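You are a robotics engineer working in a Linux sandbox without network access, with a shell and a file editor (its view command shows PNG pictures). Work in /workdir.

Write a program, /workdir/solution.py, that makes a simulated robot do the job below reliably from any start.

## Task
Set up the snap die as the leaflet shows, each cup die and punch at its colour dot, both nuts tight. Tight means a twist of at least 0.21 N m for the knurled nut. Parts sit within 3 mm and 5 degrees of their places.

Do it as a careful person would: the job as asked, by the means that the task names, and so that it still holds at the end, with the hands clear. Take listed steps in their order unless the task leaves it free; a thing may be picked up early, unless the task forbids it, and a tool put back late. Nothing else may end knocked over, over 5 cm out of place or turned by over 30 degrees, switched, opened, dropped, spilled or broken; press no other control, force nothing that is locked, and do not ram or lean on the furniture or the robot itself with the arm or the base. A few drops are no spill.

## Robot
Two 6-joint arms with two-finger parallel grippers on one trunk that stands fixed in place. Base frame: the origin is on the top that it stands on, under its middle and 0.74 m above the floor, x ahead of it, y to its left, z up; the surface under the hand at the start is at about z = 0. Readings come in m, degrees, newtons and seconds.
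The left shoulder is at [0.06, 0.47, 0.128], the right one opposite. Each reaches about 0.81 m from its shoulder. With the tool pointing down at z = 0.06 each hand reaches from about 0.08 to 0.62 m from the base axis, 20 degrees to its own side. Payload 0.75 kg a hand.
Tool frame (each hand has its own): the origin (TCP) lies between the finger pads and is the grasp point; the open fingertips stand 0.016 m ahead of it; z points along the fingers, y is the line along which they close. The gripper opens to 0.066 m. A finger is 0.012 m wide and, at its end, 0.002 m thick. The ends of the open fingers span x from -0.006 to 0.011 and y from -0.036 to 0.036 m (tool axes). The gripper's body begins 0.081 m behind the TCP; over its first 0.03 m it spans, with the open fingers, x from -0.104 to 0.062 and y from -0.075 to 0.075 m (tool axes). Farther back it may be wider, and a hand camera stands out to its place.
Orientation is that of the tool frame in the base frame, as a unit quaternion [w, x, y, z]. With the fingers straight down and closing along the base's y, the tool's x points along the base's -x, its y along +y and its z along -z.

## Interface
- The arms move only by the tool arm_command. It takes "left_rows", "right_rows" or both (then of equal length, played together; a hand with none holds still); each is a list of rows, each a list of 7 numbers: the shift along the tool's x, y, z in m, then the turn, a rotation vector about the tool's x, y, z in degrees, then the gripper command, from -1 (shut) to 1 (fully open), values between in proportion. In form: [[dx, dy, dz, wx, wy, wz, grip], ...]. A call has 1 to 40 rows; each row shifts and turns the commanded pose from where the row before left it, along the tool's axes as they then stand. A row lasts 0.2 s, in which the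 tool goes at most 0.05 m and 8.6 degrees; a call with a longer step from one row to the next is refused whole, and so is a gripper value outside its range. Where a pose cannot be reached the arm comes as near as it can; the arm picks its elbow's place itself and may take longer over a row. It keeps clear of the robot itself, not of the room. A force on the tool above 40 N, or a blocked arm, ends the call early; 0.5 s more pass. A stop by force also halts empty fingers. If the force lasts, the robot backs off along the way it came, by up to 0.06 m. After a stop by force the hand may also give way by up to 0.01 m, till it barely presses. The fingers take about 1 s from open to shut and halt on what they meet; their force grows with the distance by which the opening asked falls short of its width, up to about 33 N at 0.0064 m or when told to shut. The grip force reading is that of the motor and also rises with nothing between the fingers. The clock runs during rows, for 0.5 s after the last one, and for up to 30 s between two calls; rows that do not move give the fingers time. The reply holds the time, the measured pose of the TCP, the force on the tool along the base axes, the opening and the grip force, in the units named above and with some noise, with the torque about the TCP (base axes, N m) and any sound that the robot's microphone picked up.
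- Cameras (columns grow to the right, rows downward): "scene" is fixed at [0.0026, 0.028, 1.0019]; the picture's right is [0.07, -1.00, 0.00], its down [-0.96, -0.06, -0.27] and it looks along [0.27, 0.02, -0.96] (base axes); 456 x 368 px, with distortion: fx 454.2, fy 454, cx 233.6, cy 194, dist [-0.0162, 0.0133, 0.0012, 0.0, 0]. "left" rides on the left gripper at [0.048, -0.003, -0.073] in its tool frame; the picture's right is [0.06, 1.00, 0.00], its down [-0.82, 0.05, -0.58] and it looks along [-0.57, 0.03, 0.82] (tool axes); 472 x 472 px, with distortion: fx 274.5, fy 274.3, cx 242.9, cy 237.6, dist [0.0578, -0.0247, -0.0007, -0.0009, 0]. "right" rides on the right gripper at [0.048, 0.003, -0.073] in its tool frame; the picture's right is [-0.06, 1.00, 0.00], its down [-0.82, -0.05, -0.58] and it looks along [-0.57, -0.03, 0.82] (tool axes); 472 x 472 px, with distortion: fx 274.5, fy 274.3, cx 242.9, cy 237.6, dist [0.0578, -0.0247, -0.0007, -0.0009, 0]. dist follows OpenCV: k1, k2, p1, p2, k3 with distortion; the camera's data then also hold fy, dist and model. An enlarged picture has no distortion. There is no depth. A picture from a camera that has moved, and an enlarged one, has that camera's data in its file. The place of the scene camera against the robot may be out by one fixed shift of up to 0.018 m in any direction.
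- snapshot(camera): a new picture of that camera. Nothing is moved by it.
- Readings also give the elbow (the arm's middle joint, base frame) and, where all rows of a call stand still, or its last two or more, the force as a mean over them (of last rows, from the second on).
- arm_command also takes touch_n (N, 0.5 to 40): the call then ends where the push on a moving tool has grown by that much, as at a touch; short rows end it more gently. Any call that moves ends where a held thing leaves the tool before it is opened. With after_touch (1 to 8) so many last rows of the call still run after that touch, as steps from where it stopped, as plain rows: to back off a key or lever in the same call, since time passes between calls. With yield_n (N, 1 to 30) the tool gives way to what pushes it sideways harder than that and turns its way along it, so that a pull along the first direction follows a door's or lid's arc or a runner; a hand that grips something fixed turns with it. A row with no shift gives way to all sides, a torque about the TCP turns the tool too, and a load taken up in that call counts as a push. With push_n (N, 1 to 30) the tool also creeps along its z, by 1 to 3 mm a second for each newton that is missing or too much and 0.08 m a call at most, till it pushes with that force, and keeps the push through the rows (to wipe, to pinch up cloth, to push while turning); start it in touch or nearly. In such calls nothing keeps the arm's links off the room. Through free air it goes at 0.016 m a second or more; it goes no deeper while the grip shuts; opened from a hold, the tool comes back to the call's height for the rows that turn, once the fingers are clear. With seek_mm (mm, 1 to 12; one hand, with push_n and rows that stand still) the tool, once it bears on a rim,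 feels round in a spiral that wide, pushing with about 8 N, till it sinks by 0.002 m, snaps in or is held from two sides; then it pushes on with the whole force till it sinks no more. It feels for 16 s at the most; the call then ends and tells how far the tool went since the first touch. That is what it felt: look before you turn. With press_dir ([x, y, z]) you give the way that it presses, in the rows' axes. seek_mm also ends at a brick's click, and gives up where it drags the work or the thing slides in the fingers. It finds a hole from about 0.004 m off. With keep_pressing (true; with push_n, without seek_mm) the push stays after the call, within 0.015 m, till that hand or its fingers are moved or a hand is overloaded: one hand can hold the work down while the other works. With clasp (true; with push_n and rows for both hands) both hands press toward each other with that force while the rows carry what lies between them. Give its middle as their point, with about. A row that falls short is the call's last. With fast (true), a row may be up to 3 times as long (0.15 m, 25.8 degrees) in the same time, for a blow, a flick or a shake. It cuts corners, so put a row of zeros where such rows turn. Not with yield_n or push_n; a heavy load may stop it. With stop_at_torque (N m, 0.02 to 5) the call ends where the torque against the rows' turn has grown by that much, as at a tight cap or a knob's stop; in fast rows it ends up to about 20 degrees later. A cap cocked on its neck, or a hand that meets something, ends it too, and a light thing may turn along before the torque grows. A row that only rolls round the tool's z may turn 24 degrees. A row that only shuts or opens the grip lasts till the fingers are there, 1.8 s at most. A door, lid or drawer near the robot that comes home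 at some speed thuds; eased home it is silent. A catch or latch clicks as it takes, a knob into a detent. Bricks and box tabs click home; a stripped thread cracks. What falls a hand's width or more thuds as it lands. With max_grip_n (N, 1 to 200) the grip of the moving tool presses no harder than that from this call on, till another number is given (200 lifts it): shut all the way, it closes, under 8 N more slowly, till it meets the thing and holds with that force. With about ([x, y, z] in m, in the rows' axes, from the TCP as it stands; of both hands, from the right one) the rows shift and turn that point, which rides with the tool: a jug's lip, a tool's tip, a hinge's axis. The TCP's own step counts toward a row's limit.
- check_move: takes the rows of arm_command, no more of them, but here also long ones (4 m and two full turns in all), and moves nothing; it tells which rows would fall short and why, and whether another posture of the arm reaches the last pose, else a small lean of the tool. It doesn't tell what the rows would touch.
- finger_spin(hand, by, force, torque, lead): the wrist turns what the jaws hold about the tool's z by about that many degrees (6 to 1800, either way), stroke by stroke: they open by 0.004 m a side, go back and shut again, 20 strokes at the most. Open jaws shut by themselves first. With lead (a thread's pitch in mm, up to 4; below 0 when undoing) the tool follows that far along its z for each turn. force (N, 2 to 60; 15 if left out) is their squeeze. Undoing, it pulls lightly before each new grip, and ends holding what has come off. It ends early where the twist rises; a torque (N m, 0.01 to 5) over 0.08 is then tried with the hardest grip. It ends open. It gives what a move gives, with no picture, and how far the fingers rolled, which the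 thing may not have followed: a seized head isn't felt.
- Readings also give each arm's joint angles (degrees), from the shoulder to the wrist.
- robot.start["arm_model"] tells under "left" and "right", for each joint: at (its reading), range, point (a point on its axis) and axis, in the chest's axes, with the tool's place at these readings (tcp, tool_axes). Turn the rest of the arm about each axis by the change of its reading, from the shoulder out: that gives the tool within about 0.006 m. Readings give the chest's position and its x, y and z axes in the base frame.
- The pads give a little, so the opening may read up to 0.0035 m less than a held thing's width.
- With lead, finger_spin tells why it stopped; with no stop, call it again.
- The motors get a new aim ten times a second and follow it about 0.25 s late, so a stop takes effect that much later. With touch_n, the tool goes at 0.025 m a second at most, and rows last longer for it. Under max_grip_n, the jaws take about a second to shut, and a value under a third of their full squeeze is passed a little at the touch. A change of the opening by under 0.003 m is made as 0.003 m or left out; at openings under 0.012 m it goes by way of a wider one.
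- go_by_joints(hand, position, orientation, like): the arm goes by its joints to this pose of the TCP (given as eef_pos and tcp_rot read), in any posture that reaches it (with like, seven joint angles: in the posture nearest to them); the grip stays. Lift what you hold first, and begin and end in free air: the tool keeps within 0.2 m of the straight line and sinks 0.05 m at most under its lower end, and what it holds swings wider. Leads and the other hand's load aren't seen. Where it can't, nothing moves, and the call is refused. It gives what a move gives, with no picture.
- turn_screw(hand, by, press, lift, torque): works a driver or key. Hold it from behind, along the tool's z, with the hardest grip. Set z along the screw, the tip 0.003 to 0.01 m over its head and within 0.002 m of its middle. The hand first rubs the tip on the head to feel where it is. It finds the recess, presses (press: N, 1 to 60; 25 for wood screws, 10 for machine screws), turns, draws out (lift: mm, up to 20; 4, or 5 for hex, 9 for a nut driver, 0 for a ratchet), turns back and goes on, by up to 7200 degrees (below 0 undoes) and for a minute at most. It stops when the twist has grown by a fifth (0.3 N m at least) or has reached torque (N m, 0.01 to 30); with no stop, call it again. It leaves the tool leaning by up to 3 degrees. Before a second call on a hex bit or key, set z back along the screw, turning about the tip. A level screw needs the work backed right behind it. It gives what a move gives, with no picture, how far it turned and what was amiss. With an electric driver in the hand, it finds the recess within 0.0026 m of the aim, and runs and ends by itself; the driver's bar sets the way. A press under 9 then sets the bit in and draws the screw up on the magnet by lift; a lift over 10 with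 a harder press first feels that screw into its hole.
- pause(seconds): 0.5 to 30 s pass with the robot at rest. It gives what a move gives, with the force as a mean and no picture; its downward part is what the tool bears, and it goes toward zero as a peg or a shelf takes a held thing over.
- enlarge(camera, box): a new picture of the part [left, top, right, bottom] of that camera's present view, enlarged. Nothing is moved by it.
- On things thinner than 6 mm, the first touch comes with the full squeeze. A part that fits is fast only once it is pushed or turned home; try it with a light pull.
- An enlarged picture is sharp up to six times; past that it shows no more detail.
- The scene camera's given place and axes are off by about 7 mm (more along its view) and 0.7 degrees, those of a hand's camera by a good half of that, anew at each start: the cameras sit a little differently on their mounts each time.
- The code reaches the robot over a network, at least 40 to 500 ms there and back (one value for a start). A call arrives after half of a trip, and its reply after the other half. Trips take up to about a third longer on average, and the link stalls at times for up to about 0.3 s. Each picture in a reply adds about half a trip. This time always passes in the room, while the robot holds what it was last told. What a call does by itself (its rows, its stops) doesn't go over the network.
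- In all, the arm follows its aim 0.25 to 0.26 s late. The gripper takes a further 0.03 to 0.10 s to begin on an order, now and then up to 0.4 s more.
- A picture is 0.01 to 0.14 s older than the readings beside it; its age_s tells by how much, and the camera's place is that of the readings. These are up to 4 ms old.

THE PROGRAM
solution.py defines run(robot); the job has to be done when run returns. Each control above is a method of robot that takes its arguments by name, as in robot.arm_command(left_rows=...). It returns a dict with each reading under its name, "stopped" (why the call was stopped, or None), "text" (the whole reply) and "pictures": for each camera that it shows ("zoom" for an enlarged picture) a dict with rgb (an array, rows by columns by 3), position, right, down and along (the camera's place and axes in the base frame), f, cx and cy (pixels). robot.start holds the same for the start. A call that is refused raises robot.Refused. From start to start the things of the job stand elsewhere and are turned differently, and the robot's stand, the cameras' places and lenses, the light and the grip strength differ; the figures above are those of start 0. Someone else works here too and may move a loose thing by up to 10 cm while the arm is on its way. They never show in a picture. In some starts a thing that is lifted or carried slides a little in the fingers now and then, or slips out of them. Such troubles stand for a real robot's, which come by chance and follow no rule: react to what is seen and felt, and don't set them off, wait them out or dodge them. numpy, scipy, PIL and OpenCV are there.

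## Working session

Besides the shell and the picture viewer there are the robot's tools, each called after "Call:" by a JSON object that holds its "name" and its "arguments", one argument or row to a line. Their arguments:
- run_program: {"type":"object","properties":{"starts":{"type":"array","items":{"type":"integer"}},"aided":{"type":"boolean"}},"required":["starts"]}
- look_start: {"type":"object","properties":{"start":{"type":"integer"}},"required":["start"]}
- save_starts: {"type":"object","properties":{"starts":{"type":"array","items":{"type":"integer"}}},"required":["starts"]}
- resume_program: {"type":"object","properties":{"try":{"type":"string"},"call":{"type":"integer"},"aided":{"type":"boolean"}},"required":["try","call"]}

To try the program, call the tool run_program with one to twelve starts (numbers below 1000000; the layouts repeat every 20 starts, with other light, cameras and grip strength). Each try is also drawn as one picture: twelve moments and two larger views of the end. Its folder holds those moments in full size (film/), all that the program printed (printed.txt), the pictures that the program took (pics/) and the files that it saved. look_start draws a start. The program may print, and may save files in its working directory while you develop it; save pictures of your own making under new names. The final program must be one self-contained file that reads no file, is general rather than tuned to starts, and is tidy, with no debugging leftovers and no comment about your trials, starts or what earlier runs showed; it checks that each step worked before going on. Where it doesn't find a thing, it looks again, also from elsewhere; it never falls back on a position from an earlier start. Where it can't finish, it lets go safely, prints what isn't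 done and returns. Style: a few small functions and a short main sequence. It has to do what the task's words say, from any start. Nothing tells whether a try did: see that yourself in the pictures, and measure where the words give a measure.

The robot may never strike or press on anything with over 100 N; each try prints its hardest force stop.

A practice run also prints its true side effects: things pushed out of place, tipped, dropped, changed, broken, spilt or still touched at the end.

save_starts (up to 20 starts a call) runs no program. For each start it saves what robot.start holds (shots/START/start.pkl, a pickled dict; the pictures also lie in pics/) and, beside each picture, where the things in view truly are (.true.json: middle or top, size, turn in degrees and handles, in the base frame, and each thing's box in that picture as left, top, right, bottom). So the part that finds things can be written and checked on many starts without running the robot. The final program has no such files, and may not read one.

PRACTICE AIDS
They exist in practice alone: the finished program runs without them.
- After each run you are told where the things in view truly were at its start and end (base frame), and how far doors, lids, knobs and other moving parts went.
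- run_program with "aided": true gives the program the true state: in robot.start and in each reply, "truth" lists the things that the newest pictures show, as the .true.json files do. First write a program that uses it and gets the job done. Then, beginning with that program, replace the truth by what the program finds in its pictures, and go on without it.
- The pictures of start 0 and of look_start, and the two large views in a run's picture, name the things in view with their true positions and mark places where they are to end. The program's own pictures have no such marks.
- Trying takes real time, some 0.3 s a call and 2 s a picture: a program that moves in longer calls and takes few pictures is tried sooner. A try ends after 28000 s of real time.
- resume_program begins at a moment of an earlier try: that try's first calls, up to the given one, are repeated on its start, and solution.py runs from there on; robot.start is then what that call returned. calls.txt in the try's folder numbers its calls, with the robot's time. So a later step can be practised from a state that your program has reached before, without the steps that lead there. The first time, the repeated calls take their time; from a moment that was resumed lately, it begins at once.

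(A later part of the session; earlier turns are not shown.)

```bash
cd /workdir && cat src/b_view.py src/c_model.py
```

```text
# ---------------------------------------------------------------- pictures

def finger_edges(opening):
    """For each finger, the corners of its outline as the hand's camera sees it (tool frame)."""
    corners = np.array([[24, 32.6, -60], [8.1, 2.4, 16], [8.1, 0, 16], [-1.5, 0, 16], [-27.3, 6.6, -60]])
    return [(corners + (0, opening / 2, 0)) * (1, side, 1) for side in (1, -1)]


def ramp(values, zero, one):
    return np.clip((values - zero) / (one - zero), 0, 1)


class View:
    """A hand camera's picture, freed of distortion, with the camera's pose in the world."""

    HUES = {"red": (2, 17, .42), "yellow": (49, 14, .56), "green": (125, 34, .28), "blue": (222, 25, .28)}

    def __init__(self, picture, camera, white=1):
        self.camera, self.white, self.paints = camera, np.float32(white), {}
        self.focus = np.array([picture["f"], picture["fy"]])
        self.centre = np.array([picture["cx"], picture["cy"]])
        self.size = np.array(picture["rgb"].shape[1::-1])
        lens = np.vstack([np.c_[np.diag(self.focus), self.centre], (0, 0, 1)])
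        source, _ = cv2.initUndistortRectifyMap(lens, np.array(picture["dist"], float), None, lens,
                                                tuple(self.size), cv2.CV_32FC2)
        rgb = cv2.remap(np.float32(picture["rgb"]), source, None, cv2.INTER_CUBIC, None, cv2.BORDER_REPLICATE)
        self.rgb = cv2.GaussianBlur(np.clip(rgb, 0, 255), (0, 0), .8)
        self.tones = np.log(self.rgb + 25)
        self.free_depth = np.float32(((source > 2) & (source < self.size - 3)).all(2)) * 2000

    def paint(self, colour):
        """How much each pixel has that colour, from 0 to 1."""
        if colour not in self.paints:
            hue, saturation, value = cv2.split(cv2.cvtColor(self.rgb / self.white, cv2.COLOR_RGB2HSV))
            if colour == "lid":
                self.paints[colour] = ramp(saturation + .06 * ramp(abs(hue - 105), 45, 30), .2, .1)
            elif colour == "dark":
                around = cv2.morphologyEx(value, cv2.MORPH_CLOSE, np.ones((41, 41)))
                self.paints[colour] = ramp(value / (around + 1), .75, .55)
            else:
                middle, spread, least = self.HUES[colour]
                self.paints[colour] = (ramp(abs((hue - middle + 180) % 360 - 180), spread + 3, spread - 3)
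                                       * ramp(saturation, least - .06, least + .06) * ramp(value, 10, 25))
        return self.paints[colour]

    def depths(self, points):
        return (points - self.camera[:3, 3]) @ self.camera[:3, 2]

    def pixels(self, points):
        seen = apply(inv(self.camera), points)
        return self.centre + self.focus * seen[..., :2] / np.maximum(seen[..., 2:], 1e-3)

    def rays(self, pixels):
        flat = (np.asarray(pixels, float) - self.centre) / self.focus
        return np.concatenate([flat, np.ones(flat.shape[:-1] + (1,))], -1) @ self.camera[:3, :3].T

    def point_at(self, pixel, height):
        """Where the ray through the pixel passes this height."""
        ray, eye = self.rays(pixel), self.camera[:3, 3]
        return eye + ray * (height - eye[2]) / min(ray[2], -1e-3)

    def cast(self, solids, pose, pixels, margin=0):
        """The depth at which each solid shows at each of the pixels."""
        eye, rays = apply(inv(pose), self.camera[:3, 3]), self.rays(pixels.reshape(-1, 2)) @ pose[:3, :3]
        return np.array([solid.entry(eye, rays, margin) for solid in solids]).reshape(-1, *pixels.shape[:2])

    def mask_fingers(self, tool, opening):
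        fingers = np.zeros(self.free_depth.shape, np.uint8)
        for corners, x in zip(finger_edges(opening), (2000, -2000)):
            outline = np.vstack([self.pixels(apply(tool, corners)), (x, 2000)])
            cv2.fillPoly(fingers, [np.int32(outline.round())], 1)
        self.free_depth[cv2.dilate(fingers, np.ones((7, 7), np.uint8)) > 0] = 0

    def cover(self, solids, pose, margin=1, nearer=0):
        """Notes that these solids hide what lies behind them."""
        for solid in solids:
            corners = self.pixels(apply(pose, solid.corners()))
            low, high = (np.int32(np.clip(end, 0, self.size)) for end in (corners.min(0) - 9, corners.max(0) + 9))
            if (high > low).all() and not solid.flat:
                window = self.free_depth[low[1]:high[1], low[0]:high[0]]
                np.minimum(window, self.cast([solid], pose, pixel_grid(low, high, 1), margin)[0] - nearer, out=window)

    def shows(self, points):
        """Which points are in the picture and behind neither a finger nor a known thing."""
        depths = self.depths(points)
        return (depths > 10) & (depths - 4 < sample(self.free_depth, self.pixels(points)[None], cv2.INTER_NEAREST)[0])

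    def nearest_edges(self, pixels, normals, reach):
        """The offset along each normal to the strongest edge nearby, and that edge's strength."""
        steps = np.arange(-reach - 1, reach + 1.1, .5)
        lines = pixels[:, None] + steps[:, None] * normals[:, None]
        along = (normals[:, ::-1] * (1, -1))[:, None]
        profile = sum(sample(self.tones, lines + k * along) for k in (-1, 0, 1)) / 3
        slope = norm(profile[:, 2:] - profile[:, :-2], axis=2)
        before, here, after, steps = slope[:, :-2], slope[:, 1:-1], slope[:, 2:], steps[2:-2]
        peaks = np.where((here >= before) & (here >= after), here, 0)
        best = np.arange(len(pixels)), (peaks * np.exp(-(steps / reach) ** 2)).argmax(1)
        bend = np.minimum(before[best] - 2 * here[best] + after[best], -1e-9)
        return steps[best[1]] + np.clip(.25 * (before[best] - after[best]) / bend, -.5, .5), peaks[best]


def sample(image, pixels, method=cv2.INTER_LINEAR):
    return cv2.remap(image, np.float32(np.clip(pixels, -99, 9999)), None, method)


def pixel_grid(low, high, step):
    return np.dstack(np.meshgrid(np.arange(low[0], high[0], step), np.arange(low[1], high[1], step)))


def visible_edges(view, solids, pose):
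    eye = apply(inv(pose), view.camera[:3, 3])
    outlines = [solid.outline(eye) for solid in solids if solid.paint != "lid"]
    points, directions = map(np.vstack, zip(*outlines))
    clear = view.shows(apply(pose, points))
    for solid in solids:
        if not solid.flat:
            clear &= solid.entry(eye, points - eye, -.2) > 1
    return points[clear], directions[clear]


def edge_equations(view, points, directions, pose, reach):
    """For each edge point: how its pixel moves as pose does, how far off it is, how strong the edge is."""
    places = apply(pose, points)
    pixels = view.pixels(places)
    tangents = view.pixels(places + .01 * directions @ pose[:3, :3].T) - pixels
    normals = tangents[:, ::-1] * (1, -1) / (norm(tangents, axis=1, keepdims=True) + 1e-12)
    slope = np.c_[normals * view.focus, -(normals * (pixels - view.centre)).sum(1)] / view.depths(places)[:, None]
    slope = slope @ view.camera[:3, :3].T @ pose[:3, :3]
    return np.c_[slope, np.radians(np.cross(points, slope))], *view.nearest_edges(pixels, normals, reach)


Fit = namedtuple("Fit", "pose information share merit")


def fit_edges(views, solids, pose, doubt, reaches=(7, 5, 3, 2, 2), frame=None, edges=visible_edges):
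    """Moves pose onto the edges in the views. It is good to about doubt along and about the frame's axes."""
    first, into = pose, np.eye(4) if frame is None else inv(frame) @ pose
    scaled = np.kron(np.eye(2), into[:3, :3])
    scaled[:3, 3:] = np.radians(np.cross(into[:3, 3], into[:3, :3].T).T)
    scaled /= np.array(doubt)[:, None]
    prior = scaled.T @ scaled
    for reach in reaches:
        found = [(view, *edges(view, solids, pose)) for view in views]
        found = [edge_equations(*entry, pose, reach) for entry in found if len(entry[1])]
        if not found:
            return Fit(first, np.zeros((6, 6)), 0, 0)
        slopes, offsets, strengths = map(np.concatenate, zip(*found))
        trust, strayed, step = np.clip(strengths / .06 - .25, 0, 1), amounts_of(inv(first) @ pose), np.zeros(6)
        for width in np.array([1, .5, .3, .25, .25]) * reach:
            weights = trust / (1 + ((offsets - slopes @ step) / width) ** 2) / max(1, width) ** 2
            information = slopes.T @ (slopes * weights[:, None])
            step = np.linalg.solve(information + prior, slopes.T @ (weights * offsets) - prior @ strayed)
        pose = pose @ motion(step)
    met = trust * np.exp(-(offsets - slopes @ step) ** 2)
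    return Fit(pose, information, met.mean(), (met - .3).sum())


def spot_maps(tones):
    """How much each millimetre of a top view looks like a dark hole and like a colour dot."""
    soft = cv2.GaussianBlur(tones, (0, 0), 1)
    middle = cv2.GaussianBlur(tones, (0, 0), 1.8)
    steps = np.array([middle - np.roll(soft, (round(9 * np.cos(a)), round(9 * np.sin(a))), (0, 1))
                      for a in np.arange(8) * np.pi / 4])
    spots = [np.clip((steps @ np.float32(mix)).min(0), 0, .5)
             for mix in ((-.33, -.33, -.33), (1, -1, 0), (-1, 1, 0), (0, 1, -1))]
    return [cv2.dilate(cv2.GaussianBlur(spot, (0, 0), 1.5), np.ones((3, 3)))
            for spot in (spots[0], np.max(spots[1:], 0))]


def search_bolster(view):
    """Looks over a wide patch for the three holes and dots, then fits the bolster's edges."""
    grid = np.stack(np.meshgrid(np.arange(-130, 131), np.arange(-200, 201), [BOLSTER_TOP], indexing="ij"), -1)
    pixels = view.pixels(grid[:, :, 0])
    hole, dot = spot_maps(sample(view.tones, pixels))
    marks = np.array([(x, y, BOLSTER_TOP) for x in (DIE_X, DOT_X) for y in DIE_YS], float)
    trials = []
    for yaw, deep, wide in product(range(-12, 13, 3), (.9, 1, 1.1), (.88, .94, 1, 1.06, 1.12)):
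        cells = np.int32(apply(turn(z=yaw), marks * (deep, wide, 1))[:, :2].round())
        score = sum(np.roll(spots, -cell, (0, 1)) for spots, cell in zip([hole] * 3 + [dot] * 3, cells))
        trials.append((score.max(), (cells + np.unravel_index(score.argmax(), score.shape)) % score.shape))
    cells = max(trials, key=lambda trial: trial[0])[1]
    rough, seen = shift(*(grid[(*cells[1], 0)] - marks[1])), pixels[tuple(cells.T)]
    step = least_squares(lambda x: np.r_[(view.pixels(apply(rough @ motion(x), marks)) - seen).ravel(),
                                         x / np.repeat((20, 3.5), 3)], np.zeros(6), loss="soft_l1").x
    tilts = [shift(z=BOLSTER_TOP) @ turn(x, y) @ shift(z=-BOLSTER_TOP)
             for x, y in ((0, 0), (3, 0), (-3, 0), (0, 3), (0, -3))]
    return max((fit_edges([view], BOLSTER, rough @ motion(step) @ tilt, np.repeat((30, 8), 3), (8, 5, 3, 2, 2, 2))
                for tilt in tilts), key=lambda fit: fit.merit)


def fit_fingers(pictures, mount, opening):
    """The camera's true pose in the tool frame, from the dark fingers that stay put in all its pictures."""
    view = View(dict(pictures[0], rgb=np.max([picture["rgb"] for picture in pictures], 0)), mount)
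    points, directions, inward = [], [], []
    for corners in finger_edges(opening):
        for a, b, part, count in ((1, 0, .36, 16), (2, 3, 1, 8), (3, 4, .47, 16)):
            line = corners[b] - corners[a]
            points.append(corners[a] + np.outer((np.arange(count) + .5) / count * part, line))
            directions.append(np.tile(line / norm(line), (count, 1)))
            across = (view.pixels(corners[a] + .2 * line) - view.pixels(corners[a]))[::-1] * (1, -1)
            across *= np.sign(across @ (view.pixels(corners.mean(0)) - view.pixels(corners[a]))) / norm(across)
            inward.append(np.tile(across, (count, 1)))
    points, directions, inward = map(np.vstack, (points, directions, inward))
    offsets = np.array(list(product(np.arange(-14, 14.1), repeat=3)))
    pixels, light = view.pixels(points + offsets[:, None]), view.tones.mean(2)
    contrast = np.clip(sample(light, pixels - 3 * inward) - sample(light, pixels + 3 * inward), -.3, .5).mean(1)
    fit = fit_edges([view], None, shift(*offsets[contrast.argmax()]), np.repeat((5, .1), 3), (4, 3, 2, 2),
                    edges=lambda *_: (points, directions))
    return inv(fit.pose) @ mount if fit.share > .5 else mount


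# ---------------------------------------------------------------- the arm's geometry

UPPER_ARM, UPPER_ARM_BEND, FOREARM, HAND = 305.94, 11.31, 300, 200
JOINT_LOW, JOINT_HIGH = np.array([(-150, -60, 36, -110, 15, -162), (150, 66, 165, 110, 121, 162)])


def joints_for(shoulder, reading):
    """The six joint angles for a tool pose in the base frame, elbow up; None beyond the arm's length."""
    x, y, z = wrist = reading[:3, 3] - HAND * reading[:3, 2] - shoulder
    cosine = (wrist @ wrist - UPPER_ARM ** 2 - FOREARM ** 2) / (2 * UPPER_ARM * FOREARM)
    if abs(cosine) > 1:
        return None
    elbow, waist = np.arccos(cosine), np.arctan2(y, x)
    upper = np.arctan2(np.hypot(x, y), z) - np.arctan2(FOREARM * np.sin(elbow), UPPER_ARM + FOREARM * cosine)
    hand = (turn(y=-np.degrees(upper + elbow)) @ turn(z=-np.degrees(waist)) @ reading)[:3, :3]
    angles = waist, upper, elbow, np.arctan2(hand[1, 2], hand[0, 2]), np.arccos(hand[2, 2]), \
        np.arctan2(hand[2, 1], -hand[2, 0])
    return np.degrees(angles) + (0, -UPPER_ARM_BEND, UPPER_ARM_BEND, 0, 0, 0)


def links_for(shoulder, angles):
    """The frame of each joint and, last, that of the tool."""
    frames, frame = [], shift(*shoulder)
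    links = (0, 0, 0), (60, 0, 300), (0, 0, 200), (0, 0, 100), (0, 0, 100), (0, 0, 100)
    for angle, axis, link in zip(angles, "zyyzyz", links):
        frames.append(frame)
        frame = frame @ turn(**{axis: angle}) @ shift(*link)
    return np.array(frames + [frame])


class Calibration:
    """Turns the arm's readings into true world poses. It learns from views of the bolster how far the
    joints are offset, how they sag, how the hand sits on the wrist and where the robot stands."""

    DOUBT = np.r_[1.5, 1.5, 1.5, 3, 1.5, 1.5,  .3, .3, 1.5, 1.5,  .5, .5, .5, .4, .4, .4,  15, 100, 3, .3, .3, 1]
    BOLSTER_AHEAD = 315

    def __init__(self, shoulder):
        self.shoulder, self.errors, self.sightings = shoulder, np.zeros(len(self.DOUBT)), []

    def true_pose(self, reading, errors=None, chain=None):
        errors = self.errors if errors is None else errors
        places, axes, torques = chain or self.chain(reading)
        pose = shift(-self.BOLSTER_AHEAD) @ motion(errors[16:])
        for place, axis, angle in zip(places, axes, errors[:6] + torques * np.r_[0, errors[6:10], 0]):
            rotation = cv2.Rodrigues(axis * np.radians(angle))[0]
            pose = pose @ pose_of(rotation, place - rotation @ place)
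        return pose @ reading @ motion(errors[10:16])

    def chain(self, reading):
        """Each joint's place, axis and the torque of the arm's weight on it."""
        angles = joints_for(self.shoulder, reading)
        frames = links_for(self.shoulder, (0, 60, 30, 0, 60, 0) if angles is None else angles)
        places, axes = frames[:6, :3, 3], frames[range(6), :3, (2, 1, 1, 2, 1, 2)]
        middles = (places + np.vstack([places[1:], places[5:]])) / 2
        weights = np.array([0, .8, .6, .4, .3, .7])[:, None] * .0098
        moments = np.array([(weights * (middles - places[j]))[j:].sum(0) for j in range(6)])
        return places, axes, moments[:, 0] * axes[:, 1] - moments[:, 1] * axes[:, 0]

    def rough_reading(self, pose):
        return shift(self.BOLSTER_AHEAD - self.errors[16], -self.errors[17]) @ pose

    def reading_for(self, pose):
        reading = self.rough_reading(pose)
        for _ in range(3):
            reading = reading @ inv(self.true_pose(reading)) @ pose
        return reading

    def learn(self, reading, pose, information):
        """Takes in one more sighting: at this reading the tool was seen to stand at pose."""
        spread = inv(information + np.eye(6) * 1e-4) + np.diag(np.repeat((.5, .15), 3) ** 2)
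        self.sightings.append((reading, self.chain(reading), inv(pose), np.linalg.cholesky(inv(spread)).T))

        def misfit(scaled):
            return np.concatenate([scaled] + [
                weight @ amounts_of(self.true_pose(read, scaled * self.DOUBT, chain) @ back)
                for read, chain, back, weight in self.sightings])

        self.errors = self.DOUBT * least_squares(misfit, self.errors / self.DOUBT, loss="soft_l1", f_scale=2,
                                                 max_nfev=8).x
```

```bash
cd /workdir && cat src/d_find.py src/e_arm.py src/f_plan.py
```

```text
# ---------------------------------------------------------------- finding parts

WORK_AREA = np.array([(-270, -425), (205, 450)])
Match = namedtuple("Match", "overlap shown pose")
Sighting = namedtuple("Sighting", "score pose")


def match_paint(view, part, pose, slack):
    """Slides the part, level and by up to slack, to where its colours best cover the picture's."""
    middle = part.middle(pose)
    depth = view.depths(middle)
    if depth < 30 or abs(view.pixels(middle) - view.size / 2).max() > view.size[0] * .7:
        return Match(0, 0, pose)
    scale = view.focus[0] / depth
    corners = np.clip(view.pixels(apply(pose, part.body.corners())), -150, view.size + 150)
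    low, high = corners.min(0) - 4 * scale, corners.max(0) + 4 * scale
    step = max(1, np.sqrt(np.prod(high - low)) / (36 if part.body.round else 70))
    depths, spare = view.cast(part.solids, pose, pixel_grid(low, high, step)), int(slack * scale / step + .5)
    paints = np.where(np.isfinite(depths).any(0), np.array([s.paint for s in part.solids])[depths.argmin(0)], "")
    painted, lid = np.float32(paints == part.colour), np.float32(paints == "lid") * .6
    around = cv2.dilate(painted, np.ones((3, 3)), iterations=int(2.5 * scale / step + 1))
    pixels = low + step * pixel_grid((-spare, -spare), np.add(painted.shape[::-1], spare), 1)
    level = (middle[2] + part.body.half[2] - view.camera[2, 3]) / np.minimum(view.rays(pixels)[..., 2], -1e-3)
    valid = np.float32(sample(view.free_depth, pixels, cv2.INTER_NEAREST) > np.minimum(level, depth + 100) - 3)
    seen, steel = (sample(view.paint(paint), pixels) * valid for paint in (part.colour, "lid"))
    both, lids, shown, near = (cv2.matchTemplate(a, b, cv2.TM_CCORR) for a, b in
                               ((seen, painted), (steel, lid), (valid, painted + lid), (seen, around)))
    area = painted.sum() + lid.sum() + 1
    overlap = (both + np.minimum(lids, 4 * both)) / (.8 * shown + .2 * area + near - both)
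    best = np.unravel_index(overlap.argmax(), overlap.shape)
    place = view.point_at(view.pixels(middle) + step * (np.array(best[::-1]) - spare), middle[2])
    return Match(float(overlap[best]), float(shown[best] / area), shift(*place - middle) @ pose)


def patches(view, colour, around, radius):
    """The middle pixel of each patch of that colour within radius that could belong to a part."""
    _, _, boxes, pixels = cv2.connectedComponentsWithStats(np.uint8((view.paint(colour) > .5) & (view.free_depth > 0)))
    for box, pixel in zip(boxes[1:], pixels[1:]):
        place = view.point_at(pixel, 25)
        area = box[cv2.CC_STAT_AREA] * (view.depths(place) / view.focus[0]) ** 2
        if (30 < area < (220 if colour == "dark" else 4000) and norm(place - view.camera[:3, 3]) < 420
                and norm(place[:2] - around[:2]) < radius and view.shows(view.point_at(pixel, 60)[None])[0]
                and (abs(place[:2] - WORK_AREA.mean(0)) < np.ptp(WORK_AREA, axis=0) / 2 + 30).all()):
            yield pixel


def resting_at(view, part, attitude, pixel):
    """The pose in which the part, turned like this, rests with its middle on the pixel's ray."""
    height = part.middle(attitude)[2] - lowest_point(part.solids, attitude)
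    place = view.point_at(pixel, height + floor_under(view.point_at(pixel, height + BOARD_TOP / 2)))
    return shift(*place - part.middle(attitude)) @ attitude


def rough_poses(view, part, pixels):
    """The poses of the part that best explain these patches of colour."""
    if part.kind == "punch plate":
        for a, b in combinations([view.point_at(pixel, 30) for pixel in pixels], 2):
            if abs(norm(a - b) - 34) < 5:
                lying = turn(z=np.degrees(np.arctan2(*(a - b)[1::-1])) - 90) @ shift(z=-16)
                yield from (match_paint(view, part, shift(*hole) @ lying, 3) for hole in (a, b))
        return
    attitudes = part.attitudes() if part.body.round else [turn(z=yaw) for yaw in range(0, 180, 6)]
    for pixel in pixels:
        matches = [match_paint(view, part, resting_at(view, part, attitude, pixel), 8 if part.body.round else 32)
                   for attitude in attitudes]
        best = sorted(matches, key=lambda match: -match.overlap)
        for match in matches[:1] + [match for match in best if match is not matches[0]][:2] if part.body.round else best[:1]:
            yield match_paint(view, part, match.pose, 5)


def best_tilt(view, part, pose):
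    """Fits the part; a bar may be propped up or lie on its side."""
    frame = pose @ shift(*part.body.middle)
    if part.body.round:
        return fit_edges([view], part.solids, pose, (4, 4, 2.5, 6, 6, 6), frame=frame)
    tilts = [(0, 0), (0, 20), (0, -20)] + [(9, 0), (-9, 0), (0, 90)] * (part.kind == "edge guide")
    return max((fit_edges([view], part.solids, part.tilted(pose, *tilt), np.full(6, 5), (8, 6, 4, 3, 2, 2), frame)
                for tilt in tilts), key=lambda fit: fit.merit)


def rate(views, part, pose):
    """How well the views that show this place bear out that the part is there, from 0 to 1."""
    matches = [match_paint(view, part, pose, 3) for view in views]
    weights = [match.shown * ramp(norm(part.middle(pose) - view.camera[:3, 3]), 520, 150) ** 2
               for match, view in zip(matches, views)]
    return np.dot(weights, [match.overlap for match in matches]) / (sum(weights) + .1)


def sightings(views, part, around=np.zeros(2), radius=600):
    """All the places within radius where the views show something like the part, the best first."""
    found = []
    for view in views:
        known = [view.pixels(part.middle(pose)) for score, pose in found if score > .6 and part.body.round]
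        fresh = [pixel for pixel in patches(view, part.colour, around, radius)
                 if all(norm(pixel - other) > 10 for other in known)]
        for match in rough_poses(view, part, fresh):
            place = part.middle(match.pose)[:2]
            if match.overlap > .3 and (np.clip(place, *WORK_AREA) == place).all():
                fit = best_tilt(view, part, match.pose)
                found.append(Sighting(rate(views, part, fit.pose) * (.5 + .8 * fit.share), fit.pose))
    return sorted(found, key=lambda sighting: -sighting.score)


# ---------------------------------------------------------------- the arm

FULL_OPENING, CRUISING_HEIGHT = 66, 126


class Trouble(Exception):
    """A step has not worked out."""


def hand_points(opening):
    """Points on the fingers and the hand's body in the tool frame, and the room that each should keep."""
    points = []
    for z in (16, 10, 3, -5, -15, -27, -40, -55, -70):
        back = min(16 - z, 68)
        xs = np.linspace(min(-3, -1.5 - .34 * back), max(9, 8.1 + .22 * back), 3 if z > -20 else 5)
        points += product(xs, np.outer((1, -1), opening / 2 + np.array([.05 * back, 2.4 + .4 * back])).ravel(), [z])
    points += product((-25, 0, 25), np.linspace(-76, 76, 13), (-81, -108))
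    points += product((42, 53, 64), (-12, 0, 12), (-74, -96))
    points += product((-104, -82, -60), (-25, 0, 25), (-105, -150))
    points += product((-40, 40), (-40, 0, 40), (-140, -180, -220))
    points = np.array(points)
    return points, np.clip((10 - points[:, 2]) * .08, 0, 7)


def camera_pose(picture):
    axes = np.array([picture[name] for name in ("right", "down", "along")]).T
    return pose_of(Rotation.from_matrix(axes).as_matrix(), 1000 * np.array(picture["position"]))


def rows_through(poses, stride):
    """Even steps of at most stride mm or 8 degrees along the path through these poses."""
    legs = [amounts_of(inv(a) @ b) for a, b in zip(poses, poses[1:])]
    marks = np.cumsum([0] + [max(norm(leg[:3]) / stride, norm(leg[3:]) / 8, 1e-6) for leg in legs])
    stops = []
    for at in np.interp(np.linspace(0, marks[-1], int(marks[-1]) + 2), marks, range(len(marks))):
        index = min(int(at), len(legs) - 1)
        stops.append(poses[index] @ motion(legs[index] * (at - index)))
    return [amounts_of(inv(a) @ b) for a, b in zip(stops, stops[1:])]


class Arm:
    """One arm with its hand and camera. Poses given to it and by it are true ones, in the world frame."""

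    def __init__(self, robot, side):
        self.robot, self.side, self.sign = robot, side, 1 if side == "left" else -1
        shoulder = np.add(robot.start["arm_model"][side]["point"][1], robot.start["chest position"])
        self.calibration = Calibration(1000 * shoulder)
        self.take_in(robot.start)
        self.mount = self.given_mount = inv(self.reading) @ camera_pose(robot.start["pictures"][side])
        self.correction, self.white, self.grip = np.eye(4), 1, 1
        self.held = self.grasp = None

    def take_in(self, reply):
        axes = Rotation.from_quat(np.roll(reply[f"{self.side}_tcp_rot"], -1)).as_matrix()
        self.reading = pose_of(axes, 1000 * np.array(reply[f"{self.side}_eef_pos"]))
        self.opening = 1000 * reply[f"{self.side}_grip_width"]
        self.reply = reply
        return reply

    def pose(self):
        return self.correction @ self.calibration.true_pose(self.reading)

    def reading_for(self, pose):
        return self.calibration.reading_for(inv(self.correction) @ pose)

    def joints(self, reading):
        return joints_for(self.calibration.shoulder, reading)

    def strain(self, pose):
        """How awkward the pose is for this arm: 0 when easy, infinite when out of reach."""
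        angles = self.joints(self.calibration.rough_reading(pose))
        if angles is None:
            return np.inf
        spare = np.minimum(angles - JOINT_LOW, JOINT_HIGH - angles)
        return np.inf if spare.min() < 0 else (ramp(spare, np.array([20, 12, 35, 50, 12, 30]), 0) ** 2).sum()

    def send(self, steps, **options):
        """Plays the steps; tells whether they ran to their end."""
        rows = [[*map(float, np.r_[step[:3] / 1000, step[3:]]), float(self.grip)] for step in steps]
        for first in range(0, len(rows), 40):
            if self.take_in(self.robot.arm_command(**{f"{self.side}_rows": rows[first:first + 40]}, **options))["stopped"]:
                return False
        return True

    def steps_along(self, *legs, stride=30):
        """Steps along the legs, each a list of readings, with a short rest at each corner."""
        steps, last = [], self.reading
        for leg in legs:
            steps += rows_through([last] + leg, stride) + [np.zeros(6)]
            last = leg[-1]
        return steps

    def line(self, goal, stride=25, **options):
        return self.send(self.steps_along([self.reading_for(goal)], stride=stride), **options)

    def settle(self, goal):
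        """Backs off and comes to the goal always from the same side, so that the joints' friction repeats."""
        reading = self.reading_for(goal)
        angles = self.joints(shift(z=14) @ reading)
        away = shift(z=8) @ reading if angles is None else links_for(
            self.calibration.shoulder, angles + (.7, 0, 0, 1.5, 0, 2))[-1]
        return self.send(self.steps_along([away], [reading], stride=14))

    def reach(self, goal, within=.6, tries=3):
        for _ in range(tries):
            self.settle(goal)
            if norm(gap(self.pose(), goal)[:3] * (1, 1, .5)) < within:
                break

    def lowest(self, pose):
        points = hand_points(FULL_OPENING)[0]
        if self.held:
            points = np.vstack([points, apply(self.grasp, self.held.points)])
        return apply(pose, points)[:, 2].min()

    def raised(self, pose):
        """The pose moved straight up toward the cruising height, as far as the arm reaches."""
        for rise in np.arange(CRUISING_HEIGHT - self.lowest(pose), 0, -8):
            if self.strain(shift(z=rise) @ pose) < np.inf:
                return shift(z=rise) @ pose
        return pose

    def travel(self, goal):
        """Rises, goes over everything by the joints and comes down to the goal."""
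        start = self.pose()
        ends = [self.reading_for(self.raised(pose)) for pose in (start, goal)]
        first, last = map(self.joints, ends)
        over = []
        for angles in np.linspace(first, last, 30) if first is not None and last is not None else []:
            reading = links_for(self.calibration.shoulder, angles)[-1]
            missing = max(0, CRUISING_HEIGHT - self.lowest(self.calibration.true_pose(reading)))
            angles[1] -= np.degrees(missing / norm(reading[:2, 3] - self.calibration.shoulder[:2]))
            over.append(links_for(self.calibration.shoulder, angles)[-1])
        done = self.send(self.steps_along(ends[:1], over + ends[1:], [self.reading_for(goal)],
                                          stride=32 if self.held else 45))
        self.correction = np.eye(4)
        return done

    def set_jaws(self, opening, wait=True):
        self.grip = np.clip(2 * opening / FULL_OPENING - 1, -1, 1)
        if wait:
            self.send([np.zeros(6)] * 2)

    def holds_on(self):
        return self.held is not None and self.held.width - 5 < self.opening < self.held.width + 6

    def picture(self):
        picture = self.robot.snapshot(camera=self.side)["pictures"][self.side]
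        self.reading = camera_pose(picture) @ inv(self.given_mount)
        return picture

    def view_of(self, picture):
        tool = self.correction @ self.calibration.true_pose(camera_pose(picture) @ inv(self.given_mount))
        view = View(picture, tool @ self.mount, self.white)
        view.mask_fingers(tool, self.opening)
        return view


# ---------------------------------------------------------------- choosing grips

Hold = namedtuple("Hold", "cost tool pose")
Move = namedtuple("Move", "cost arm pick place to_seat")


def grips_on(part):
    """Tool poses in the part's frame, each under a name; grips of one name sit alike in the hand."""
    pinch = shift(x=0 if part.kind == "nut" else -3, z=-12)
    pitches = np.arange(-180, 180, 7.5)
    if part.body.round:
        sides = [(0, turn(z=spin)) for spin in range(0, 360, 10)]
    else:
        rolls = {"edge guide": (0, 90), "punch plate": (0, 15, -15)}[part.kind]
        sides = [((roll, spin), turn(y=roll) @ turn(z=spin)) for roll in rolls for spin in (90, -90)]
    return ([(name, pitch) for name, _ in sides for pitch in pitches],
            np.array([shift(z=part.grip_level) @ side @ turn(y=180 - pitch) @ pinch
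                      for _, side in sides for pitch in pitches]))


def distances(things, points):
    """How far each point is from the nearest of the things."""
    middle = points.reshape(-1, 3).mean(0)
    reach = norm(points - middle, axis=-1).max() + 15
    nearest = np.full(points.shape[:-1], 99.)
    for solids, pose in things:
        back = inv(pose)
        near = [solid for solid in solids if not solid.flat and solid.distance(apply(back, middle)) < reach]
        local = apply(back, points) if near else None
        for solid in near:
            np.minimum(nearest, solid.distance(local), out=nearest)
    return nearest


def holds_at(arm, part, pose, things, rises, spare):
    """The best hold under each grip's name for this arm on the part at pose. The hand has to be clear of the
    things at each of the rises above it, with the jaws open by spare to each side."""
    names, grips = grips_on(part)
    tools, facing, options, holds = pose @ grips, arm.reading[:3, 1], [], {}
    for name, tool in zip(names, tools):
        if tool[2, 2] < -.62 and abs(tool[2, 1]) < .45:
            tool = shift(z=min(4, 9 * abs(tool[2, 0]))) @ tool
            cost = max(arm.strain(shift(z=rise) @ tool) for rise in (rises[0], rises[-1]))
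            cost += 5 * (1 + tool[2, 2]) + 4 * tool[2, 1] ** 2 + .05 * (1 - tool[:3, 1] @ facing)
            options.append((cost, name, tool))
    points, room = hand_points(part.width + 2 * spare)
    for cost, name, tool in sorted(options, key=lambda option: option[0]):
        if cost < (holds[name].cost if name in holds else np.inf):
            cloud = apply(tool, points) + np.outer(rises, (0, 0, 1))[:, None]
            clear = (distances(things, cloud) - room).min()
            above = (cloud[0, :, 2] - room).min() - floor_under(tool[:3, 3])
            cost += 3 * ramp(clear, 7, -3) ** 2 + 3 * (clear < 0)
            if clear > -3 and above > 0 and cost < (holds[name].cost if name in holds else np.inf):
                holds[name] = Hold(cost, tool, pose)
    return holds


def best_holds(tables):
    """Joins tables of holds, keeping the best under each name."""
    return dict(sorted((entry for table in tables for entry in table.items()), key=lambda entry: -entry[1].cost))


def seat_holds(arm, part, seat, things):
    rise = part.entry_level - part.seat_level
    ways = [np.eye(4)] if part.body.round else [np.eye(4), turn(z=180)]
    if part.kind in ("spring", "edge guide"):
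        ways += [part.tilted(way, y=180) for way in ways]
    holds = best_holds(holds_at(arm, part, seat @ way, things, (5, 5 + rise / 2, rise + 20), 4) for way in ways)
    return {(side, pitch): hold for (side, pitch), hold in holds.items()
            if not (part.kind == "nut" and pitch or part.kind == "punch plate" and side[0])}


def resting_places(part, things):
    """Free places on the board to put the part down on, in each of the ways that could help."""
    headings = [turn(z=yaw) for yaw in range(0, 360, 45)]
    if part.body.round:
        attitudes = [np.eye(4)] + (part.attitudes()[2::2] if slant(part.pose) > 45 else [])
    elif 45 < slant(part.pose):
        attitudes = [yaw @ turn(x=end) for yaw in headings for end in (90, -90)] + headings
    else:
        attitudes = [yaw @ turn(y=roll) for yaw in headings for roll in (0, 15, -15)[:3 if slant(part.pose) > 8 else 1]]
    for attitude, side in product(attitudes, (-120, 0, 120)):
        poses = [shift(x, y, BOARD_TOP - lowest_point(part.solids, attitude)) @ shift(*-part.middle(attitude)[:2])
                 @ attitude for x in (-100, -80, -60, 75) for y in range(side - 45, side + 46, 15)]
        clear = distances(things, np.array([apply(pose, part.points) for pose in poses])).min(1)
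        merit = np.minimum(clear, 38) - [abs(pose[1, 3] - side) * .1 + abs(pose[0, 3] + 85) * .03 for pose in poses]
        if clear[merit.argmax()] > 14:
            yield poses[merit.argmax()]


def cheapest(starts, ends, extra, to_seat):
    """The cheapest move of one arm with one grip from a table of holds to another."""
    return min((Move(hold.cost + ends[arm][name].cost + extra, arm, hold, ends[arm][name], to_seat)
                for arm in starts for name, hold in starts[arm].items() if name in ends[arm]),
               key=lambda move: move.cost, default=Move(np.inf, None, None, None, False))


def plan(arms, part, seat, things):
    """The next move toward the seat: straight there, or by way of a place where the part can be taken anew."""
    def holds(pose):
        return {arm: holds_at(arm, part, pose, things, (0, 15, 35), 6) for arm in arms}

    here, seats = holds(part.pose), {arm: seat_holds(arm, part, seat, things) for arm in arms}
    moves = [cheapest(here, seats, 0, True)]
    if moves[0].cost > 2.5:
        stops = [holds(pose) for pose in resting_places(part, things)]
        onward = [cheapest(stop, seats, 0, True).cost for stop in stops]
        onward = [min([cost] + [cheapest(stop, other, 2.5 + rest, False).cost for other, rest in zip(stops, onward)])
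                  for stop, cost in zip(stops, onward)]
        moves += [cheapest(here, stop, 2.5 + rest, False) for stop, rest in zip(stops, onward)]
    move = min(moves, key=lambda move: move.cost)
    if move.cost == np.inf:
        raise Trouble("no way to take it and bring it to its place")
    return move
```

```bash
cd /workdir && cat src/g_bench.py src/h_job.py
```

```text
# ---------------------------------------------------------------- looking at the bench

# Places (x, y, z, heading, lean) of the left hand; the right hand takes their mirror images.
PARKING = (-90, 370, 200, -30, 0)
BOLSTER_LOOKS = [(-45, 130, 200, -55, 0), (50, 90, 160, -130, 0), (-10, 70, 150, -80, 10), (10, 70, 150, -10, -10)]
SURVEY_LOOKS = [(-140, 100, 210, 0, -15), (-140, 220, 170, -100, -15), (60, 300, 170, -60, -15),
                (-40, 260, 170, 0, -10), (-100, 300, 170, 20, -15)]
FURTHER_LOOKS = [(-150, 300, 190, 0, 0), (-20, 350, 190, -130, 0), (80, 220, 170, -150, 0), (60, 140, 170, -20, 0),
                 (-120, 120, 170, -140, 0), (-190, 200, 190, -40, 0)]
COLOURS = ("red", "yellow", "green")


class Bench:
    """What is known of the scene: the die as far as it is built, the loose parts and the arms."""

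    def __init__(self, robot):
        self.arms = [Arm(robot, side) for side in ("left", "right")]
        self.die, self.parked, self.dots = list(BOLSTER), set(), {}
        self.loose = ([Part("punch plate", "dark"), Part("edge guide", "yellow")]
                      + [Part("spring", "blue") for _ in POST_YS] + [Part("punch", colour) for colour in COLOURS]
                      + [Part("nut", "yellow") for _ in POST_YS] + [Part("cup die", colour) for colour in COLOURS])

    def things(self, but=None):
        return SURROUNDINGS + [(self.die + HOLDERS, np.eye(4))] + [
            (part.solids, part.pose) for part in self.loose if part is not but and part.pose is not None]

    def visit(self, arm, spot):
        x, y, z, heading, lean = spot
        arm.travel(hand_pose((x, y * arm.sign, z), heading * arm.sign, lean))

    def park(self, arm):
        if arm not in self.parked:
            arm.set_jaws(FULL_OPENING, wait=False)
            self.visit(arm, PARKING)
            self.parked.add(arm)

    def make_way_for(self, arm):
        self.park(self.arms[arm.side == "left"])
        self.parked.discard(arm)

    def picture_from(self, arm, spot):
        self.make_way_for(arm)
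        self.visit(arm, spot)
        return arm.picture()

    def learn_from(self, arm, picture, search=False):
        """Improves the arm's calibration if the picture shows enough of the die."""
        view = arm.view_of(picture)
        fits = [fit_edges([view], self.die, np.eye(4), np.repeat((5, 1.5), 3))] + ([search_bolster(view)] if search else [])
        fit = max(fits, key=lambda fit: fit.merit)
        note("learn", arm.side, fit.share, fit.merit, amounts_of(fit.pose), quiet=True)  #D
        if fit.share > .45 and fit.merit > 40:
            arm.calibration.learn(camera_pose(picture) @ inv(arm.given_mount),
                                  inv(fit.pose) @ view.camera @ inv(arm.mount), fit.information)

    def calibrate(self, arm):
        """Looks at the bolster from several sides; returns the pictures."""
        pictures = []
        for spot in BOLSTER_LOOKS + FURTHER_LOOKS[3:]:
            if len(arm.calibration.sightings) < len(BOLSTER_LOOKS):
                pictures.append(self.picture_from(arm, spot))
                self.learn_from(arm, pictures[-1], search=True)
        if len(arm.calibration.sightings) < 3:
            raise Trouble("the bolster was not found")
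        arm.mount = fit_fingers(pictures, arm.given_mount, arm.opening)
        arm.calibration.sightings.clear()
        for picture in pictures:
            self.learn_from(arm, picture, search=True)
        grey = np.array(list(product((10, 15, 35), (-60, -20, 0, 20, 60), [BOLSTER_TOP])), float)
        shades = np.vstack([sample(view.rgb, view.pixels(grey)[None])[0][view.shows(grey)]
                            for view in map(arm.view_of, pictures)])
        arm.white = np.median(shades / shades.mean(1, keepdims=True), 0)
        return pictures

    def read_dots(self, views):
        """Gives each colour the hole whose dot shows it."""
        dots = np.array([(DOT_X, y, BOLSTER_TOP) for y in DIE_YS], float)
        votes = {colour: sum(sample(view.paint(colour), view.pixels(dots)[None])[0] * view.shows(dots)
                             for view in views) for colour in COLOURS}
        order = max(permutations(range(3)), key=lambda order: sum(votes[c][i] for c, i in zip(COLOURS, order)))
        self.dots = {colour: DIE_YS[index] for colour, index in zip(COLOURS, order)}

    def covered(self, view, but=None):
        for solids, pose in self.things(but):
            view.cover(solids, pose)
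        return view

    def find(self, views, parts):
        """Gives each of the parts that the views show its pose."""
        for view in views:
            self.covered(view)
        for part in parts:
            found = sightings(views, part)
            note("find", part.name, *[f"{s.score:.2f}" for s in found[:1]], truth_error(self, part, found[0].pose) if found else "-", quiet=True)  #D
            if found and found[0].score > .4:
                part.pose = found[0].pose
                for view in views:
                    view.cover(part.solids, part.pose, 2, 30)

    def survey(self):
        """Calibrates both arms, reads the colour dots and finds the parts."""
        pictures = []
        for arm in self.arms:
            taken = self.calibrate(arm)
            for spot in SURVEY_LOOKS:
                taken.append(self.picture_from(arm, spot))
                self.learn_from(arm, taken[-1])
            pictures += [(arm, picture) for picture in taken]
        views = [arm.view_of(picture) for arm, picture in pictures]
        self.read_dots(views)
        self.find(views, self.loose)

    def search(self, part, last_place):
        """Looks all over for a part that is not where it was, beginning near its last place."""
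        for spots in (SURVEY_LOOKS + BOLSTER_LOOKS[:2], FURTHER_LOOKS + BOLSTER_LOOKS[2:]):
            views = []
            for arm in sorted(self.arms, key=lambda arm: -arm.sign * last_place[1]):
                arm.set_jaws(FULL_OPENING)
                views += [arm.view_of(self.picture_from(arm, spot)) for spot in spots]
                self.find(views, [other for other in self.loose if other.pose is None])
                if part.pose is not None:
                    return
        raise Trouble("it was not found")


# ---------------------------------------------------------------- handling a part

def levelled(view, part, pose):
    """Takes a part that stands or lies nearly flat on the floor to do so exactly."""
    up = np.eye(3)[abs(pose[2, :3]).argmax()] * np.sign(pose[2, :3])
    lean = np.cross(pose[:3, :3] @ up, (0, 0, 1))
    if norm(lean) > (.13 if part.body.round else .035) or part.body.round and not up[2]:
        return pose
    attitude = motion(np.r_[0, 0, 0, np.degrees(lean)]) @ pose_of(pose[:3, :3], 0)
    flat = resting_at(view, part, attitude, view.pixels(part.middle(pose)))
    if abs(part.middle(flat)[2] - part.middle(pose)[2]) > 6:
        return pose
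    return fit_edges([view], part.solids, flat, (3, 3, .6, .2, .2, 3), (4, 3, 2, 2), shift(*part.middle(flat))).pose


def track(view, part, slack):
    """The part, refitted near its last pose."""
    pose = match_paint(view, part, part.pose, slack).pose
    fit = fit_edges([view], part.solids, pose, (3, 3, 1.5, 2, 2, 2), frame=shift(*part.middle(pose)))
    return Sighting(rate([view], part, fit.pose) * (.5 + .8 * fit.share), fit.pose)


def inspect(bench, arm, part, tool):
    """Takes a close look at the part from behind the hold at tool."""
    for back, up, swing in ((35, 45, 0), (35, 60, 50), (35, 60, -50), (0, 35, 0)):
        pose = moved(tool, np.r_[back * tool[:2, 0], up, 0, 0, 0])
        pose = shift(*tool[:3, 3]) @ turn(z=swing) @ shift(*-tool[:3, 3]) @ pose
        points, room = hand_points(FULL_OPENING)
        if arm.strain(pose) == np.inf or (distances(bench.things(), apply(pose, points)) - room).min() < 8 and back:
            continue
        arm.travel(pose)
        view = bench.covered(arm.view_of(arm.picture()), part)
        kept = track(view, part, 10)
        found = max([kept._replace(score=kept.score + .06)] + sightings([view], part, part.middle(), 45),
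                    key=lambda sighting: sighting.score)
        note("inspect", found.score, kept.score, truth_error(bench, part, found.pose)); shot(view, part, found.pose, "inspect")  #D
        if found.score > .5:
            part.pose = levelled(view, part, found.pose)
            return
    part.pose = None
    raise Trouble("it is not where it was")


def pick_up(bench, arm, part, hold):
    grasp = inv(hold.tool) @ hold.pose
    above = shift(z=22) @ hold.tool
    if norm(gap(arm.pose(), above)[3:]) < 25:
        arm.line(shift(z=12) @ above)
    else:
        arm.travel(shift(z=12) @ above)
    arm.reach(above, 2, 2)
    view = bench.covered(arm.view_of(arm.picture()), part)
    found = track(view, part, 6)
    note("track", found.score, truth_error(bench, part, levelled(view, part, found.pose))); shot(view, part, found.pose, "track")  #D
    if found.score > .4:
        part.pose = levelled(view, part, found.pose)
    elif found.score < .15:
        raise Trouble("it is not under the hand")
    tool = shift(*part.middle() - part.middle(hold.pose)) @ hold.tool if part.body.round else part.pose @ inv(grasp)
    arm.set_jaws(part.width + 14, wait=False)
    arm.reach(shift(z=14) @ tool, 1.2, 2)
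    arm.line(tool, 10)
    if norm(gap(arm.pose(), tool)[:3]) > 1.5:
        arm.reach(tool, 1.5, 2)
    note("grasp", gap(arm.pose(), tool))  #D
    seen = inv(arm.pose()) @ part.pose
    arm.set_jaws(0)
    arm.held, arm.grasp = part, pose_of(grasp[:3, :3], grasp[:3, 3] + (inv(shift(*part.middle(grasp))) @ shift(*part.middle(seen)))[:3, 3] * (1, 0, 1))
    arm.line(shift(z=30) @ arm.pose(), 10)
    note("lifted", arm.opening, amounts_of(arm.grasp)[:3])  #D
    if not arm.holds_on():
        raise Trouble("the grip missed")
    part.pose = None


def measure_grasp(arm, view):
    """Sees how the held part sits between the fingers."""
    part, tool = arm.held, view.camera @ inv(arm.mount)
    pinch = shift(*apply(arm.grasp, (0, 0, part.grip_level)))
    doubt = (2, .3, 1, .7 if part.body.round else 3, 3, .7)
    starts = [(0, 0, 0)] + [(x, 0, 0) for x in (-3, 3)] + [(0, z, 0) for z in (-4, 4)] + [(0, 0, a) for a in (-10, 10)]
    fits = [fit_edges([view], part.solids, tool @ pinch @ motion((x, 0, z, 0, a, 0)) @ inv(pinch) @ arm.grasp,
                      doubt, frame=tool @ pinch) for x, z, a in starts]
    fit = max([fits[0]._replace(merit=fits[0].merit + 4)] + fits[1:], key=lambda fit: fit.merit)
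    note("inhand", fit.share, fit.merit, amounts_of(inv(pinch) @ inv(tool) @ fit.pose @ inv(arm.grasp) @ pinch)); shot(view, part, fit.pose, "inhand")  #D
    if fit.share > .3:
        arm.grasp = inv(tool) @ fit.pose


def take_bearings(bench, arm):
    """Corrects the arm's pose by what its camera shows of the die, and the grasp if it holds a part."""
    arm.correction = np.eye(4)
    view = arm.view_of(arm.picture())
    if arm.held:
        measure_grasp(arm, view)
        view.cover(arm.held.solids, arm.pose() @ arm.grasp)
    for part in bench.loose:
        if part.pose is not None:
            view.cover(part.solids, part.pose)
    fit = fit_edges([view], bench.die, np.eye(4), (1.5, 1.5, 1, .3, .3, .3), frame=shift(*arm.pose()[:3, 3]))
    note("die", fit.share, fit.merit, gap(arm.pose(), inv(fit.pose) @ arm.pose())); shot(view, bench.die, fit.pose, "die")  #D
    if fit.share > .35:
        arm.correction = inv(fit.pose)
        view.camera = arm.correction @ view.camera
    return view


def check_grip(arm):
    if not arm.holds_on():
        raise Trouble("it slipped out of the fingers")


def line_up(bench, arm, goal):
    """Brings the held part to the goal, by sight."""
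    for _ in range(6):
        arm.settle(goal @ inv(arm.grasp))
        check_grip(arm)
        take_bearings(bench, arm)
        error = gap(arm.pose() @ arm.grasp, goal)
        note("lineup", error, truth_held(bench, arm))  #D
        if norm(error[:2]) < .45 and abs(error[2]) < 2 and norm(error[3:5]) < 1 and (arm.held.body.round or abs(error[5]) < .4):
            return


def lower(arm, distance, **options):
    """Moves straight down; returns the height of the held part's foot."""
    arm.line(shift(z=-distance) @ arm.pose(), 5, **options)
    pose = arm.pose() @ arm.grasp
    note("lower", distance, arm.reply["stopped"], pose[:3, 3], np.array(arm.reply[arm.side + "_wrist_force"]))  #D
    return lowest_point(arm.held.solids, pose)


def feel_in(arm, width, force):
    down = -arm.pose()[2, :3]
    arm.send([np.zeros(6)] * 2, push_n=force, seek_mm=width, press_dir=list(map(float, down)))
    note("seek", (arm.pose() @ arm.grasp)[:3, 3], other_text(arm.reply))  #D
    return lowest_point(arm.held.solids, arm.pose() @ arm.grasp)


def let_go(arm):
    part = arm.held
    part.pose, arm.held = arm.pose() @ arm.grasp, None
    arm.set_jaws(part.width + 10)
    arm.line(shift(z=30) @ arm.pose(), 15)
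    arm.set_jaws(FULL_OPENING, wait=False)


def insert(bench, arm, goal):
    part = arm.held
    hover = shift(z=part.entry_level - part.seat_level + 4) @ goal
    arm.travel(shift(z=12) @ hover @ inv(arm.grasp))
    for _ in range(3):
        line_up(bench, arm, hover)
        level = lower(arm, part.entry_level + 4 - part.seat_level, touch_n=8)
        if level > part.caught_level:
            level = feel_in(arm, 4, 10)
        check_grip(arm)
        if level <= part.caught_level:
            return
        arm.line(shift(z=part.entry_level + 8 - level) @ arm.pose(), 10)
    raise Trouble("it did not go in")


def set_down(bench, arm, goal):
    arm.travel(shift(z=22) @ goal @ inv(arm.grasp))
    for _ in range(2):
        check_grip(arm)
        measure_grasp(arm, arm.view_of(arm.picture()))
        arm.settle(shift(z=6) @ goal @ inv(arm.grasp))
    lower(arm, lowest_point(arm.held.solids, arm.pose() @ arm.grasp) - BOARD_TOP + 1, touch_n=6)
    let_go(arm)


def seated(bench, arm, part, seat):
    arm.line(moved(arm.pose(), np.r_[15 * arm.pose()[:2, 0], 10, 0, 0, 0]))
    arm.set_jaws(FULL_OPENING)
    part.pose = None
    view = take_bearings(bench, arm)
    view.cover(bench.die, np.eye(4), 0)
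    part.pose = seat
    fit = fit_edges([view], part.solids, seat, (.7, .7, 4, 2, 2, 2), frame=shift(*part.middle()))
    score = rate([view], part, fit.pose)
    note("seated", fit.share, score, gap(seat, fit.pose), truth_error(bench, part, seat)); shot(view, part, fit.pose, "seated")  #D
    return fit.share > .35 and score > .35 and norm(gap(seat, fit.pose)[:3]) < 2.5


def tighten(arm):
    for _ in range(4):
        arm.take_in(arm.robot.finger_spin(hand=arm.side, by=1800, force=20, torque=.35, lead=1.25))
        note("spin", (arm.pose() @ arm.grasp)[:3, 3], arm.reply["stopped"], other_text(arm.reply))  #D
        if arm.reply["stopped"]:
            break


def move_once(bench, part, seat):
    """Takes the part one move nearer to its seat; tells whether it sits there now."""
    move = plan(bench.arms, part, seat, bench.things(part))
    bench.make_way_for(move.arm)
    move.arm.set_jaws(FULL_OPENING, wait=False)
    inspect(bench, move.arm, part, move.pick.tool)
    arm, move = move.arm, plan(bench.arms, part, seat, bench.things(part))
    note("move", move.arm.side, move.to_seat, move.cost, move.pick.tool[:3, 3], move.pick.tool[2], move.place.tool[:3, 3])  #D
    bench.make_way_for(move.arm)
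    arm = move.arm
    goal = pose_of((move.place.tool @ inv(move.pick.tool) @ move.pick.pose)[:3, :3], move.place.pose[:3, 3])
    pick_up(bench, arm, part, move.pick)
    if not move.to_seat:
        set_down(bench, arm, goal)
        return False
    insert(bench, arm, goal)
    if part.kind == "nut":
        tighten(arm)
    let_go(arm)
    if not seated(bench, arm, part, seat):
        note("NOT SEATED")  #D
    return True


def install(bench, part, x, y):
    seat, last_place = shift(x, y, part.seat_level), np.zeros(3)
    for _ in range(6):
        try:
            if part.pose is None:
                bench.search(part, last_place)
            last_place = part.middle()
            note("==", part.name, last_place)  #D
            if move_once(bench, part, seat):
                bench.loose.remove(part)
                bench.die += [solid.shifted(seat[:3, 3]) for solid in part.solids]
                return
        except Trouble as trouble:
            print(f"{part.name}: {trouble}")
            for arm in bench.arms:
                if arm.held:
                    let_go(arm)
    raise Trouble(f"the {part.name} is not in its place")


def steps(bench):
    """The leaflet's steps in their order: each part with its place."""
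    def parts(kind):
        return sorted((part for part in bench.loose if part.kind == kind),
                      key=lambda part: 0 if part.pose is None else -part.pose[1, 3])

    return ([(part, DIE_X, bench.dots[part.colour]) for part in parts("cup die")]
            + [(parts("edge guide")[0], PIN_X, 0)]
            + [(part, DIE_X, y) for part, y in zip(parts("spring"), POST_YS)]
            + [(parts("punch plate")[0], DIE_X, 0)]
            + [(part, DIE_X, bench.dots[part.colour]) for part in parts("punch")]
            + [(part, DIE_X, y) for part, y in zip(parts("nut"), POST_YS)])


def run(robot):
    try: return run_(watch(robot))  #D
    except Exception: note("CRASH", traceback.format_exc()); print("CRASH", traceback.format_exc()[-300:]); return  #D
    finally: finish()  #D
def run_(robot):  #D
    bench = Bench(robot)
    DEV["bench"] = bench  #D
    try:
        bench.survey()
        for part, x, y in steps(bench):
            if part.kind == DEV.get("stop"): break  #D
            install(bench, part, x, y)
        print("The snap die is set up.")
    except Trouble as trouble:
        print(f"Not finished: {trouble}.")
    for arm in bench.arms:
        bench.park(arm)
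```

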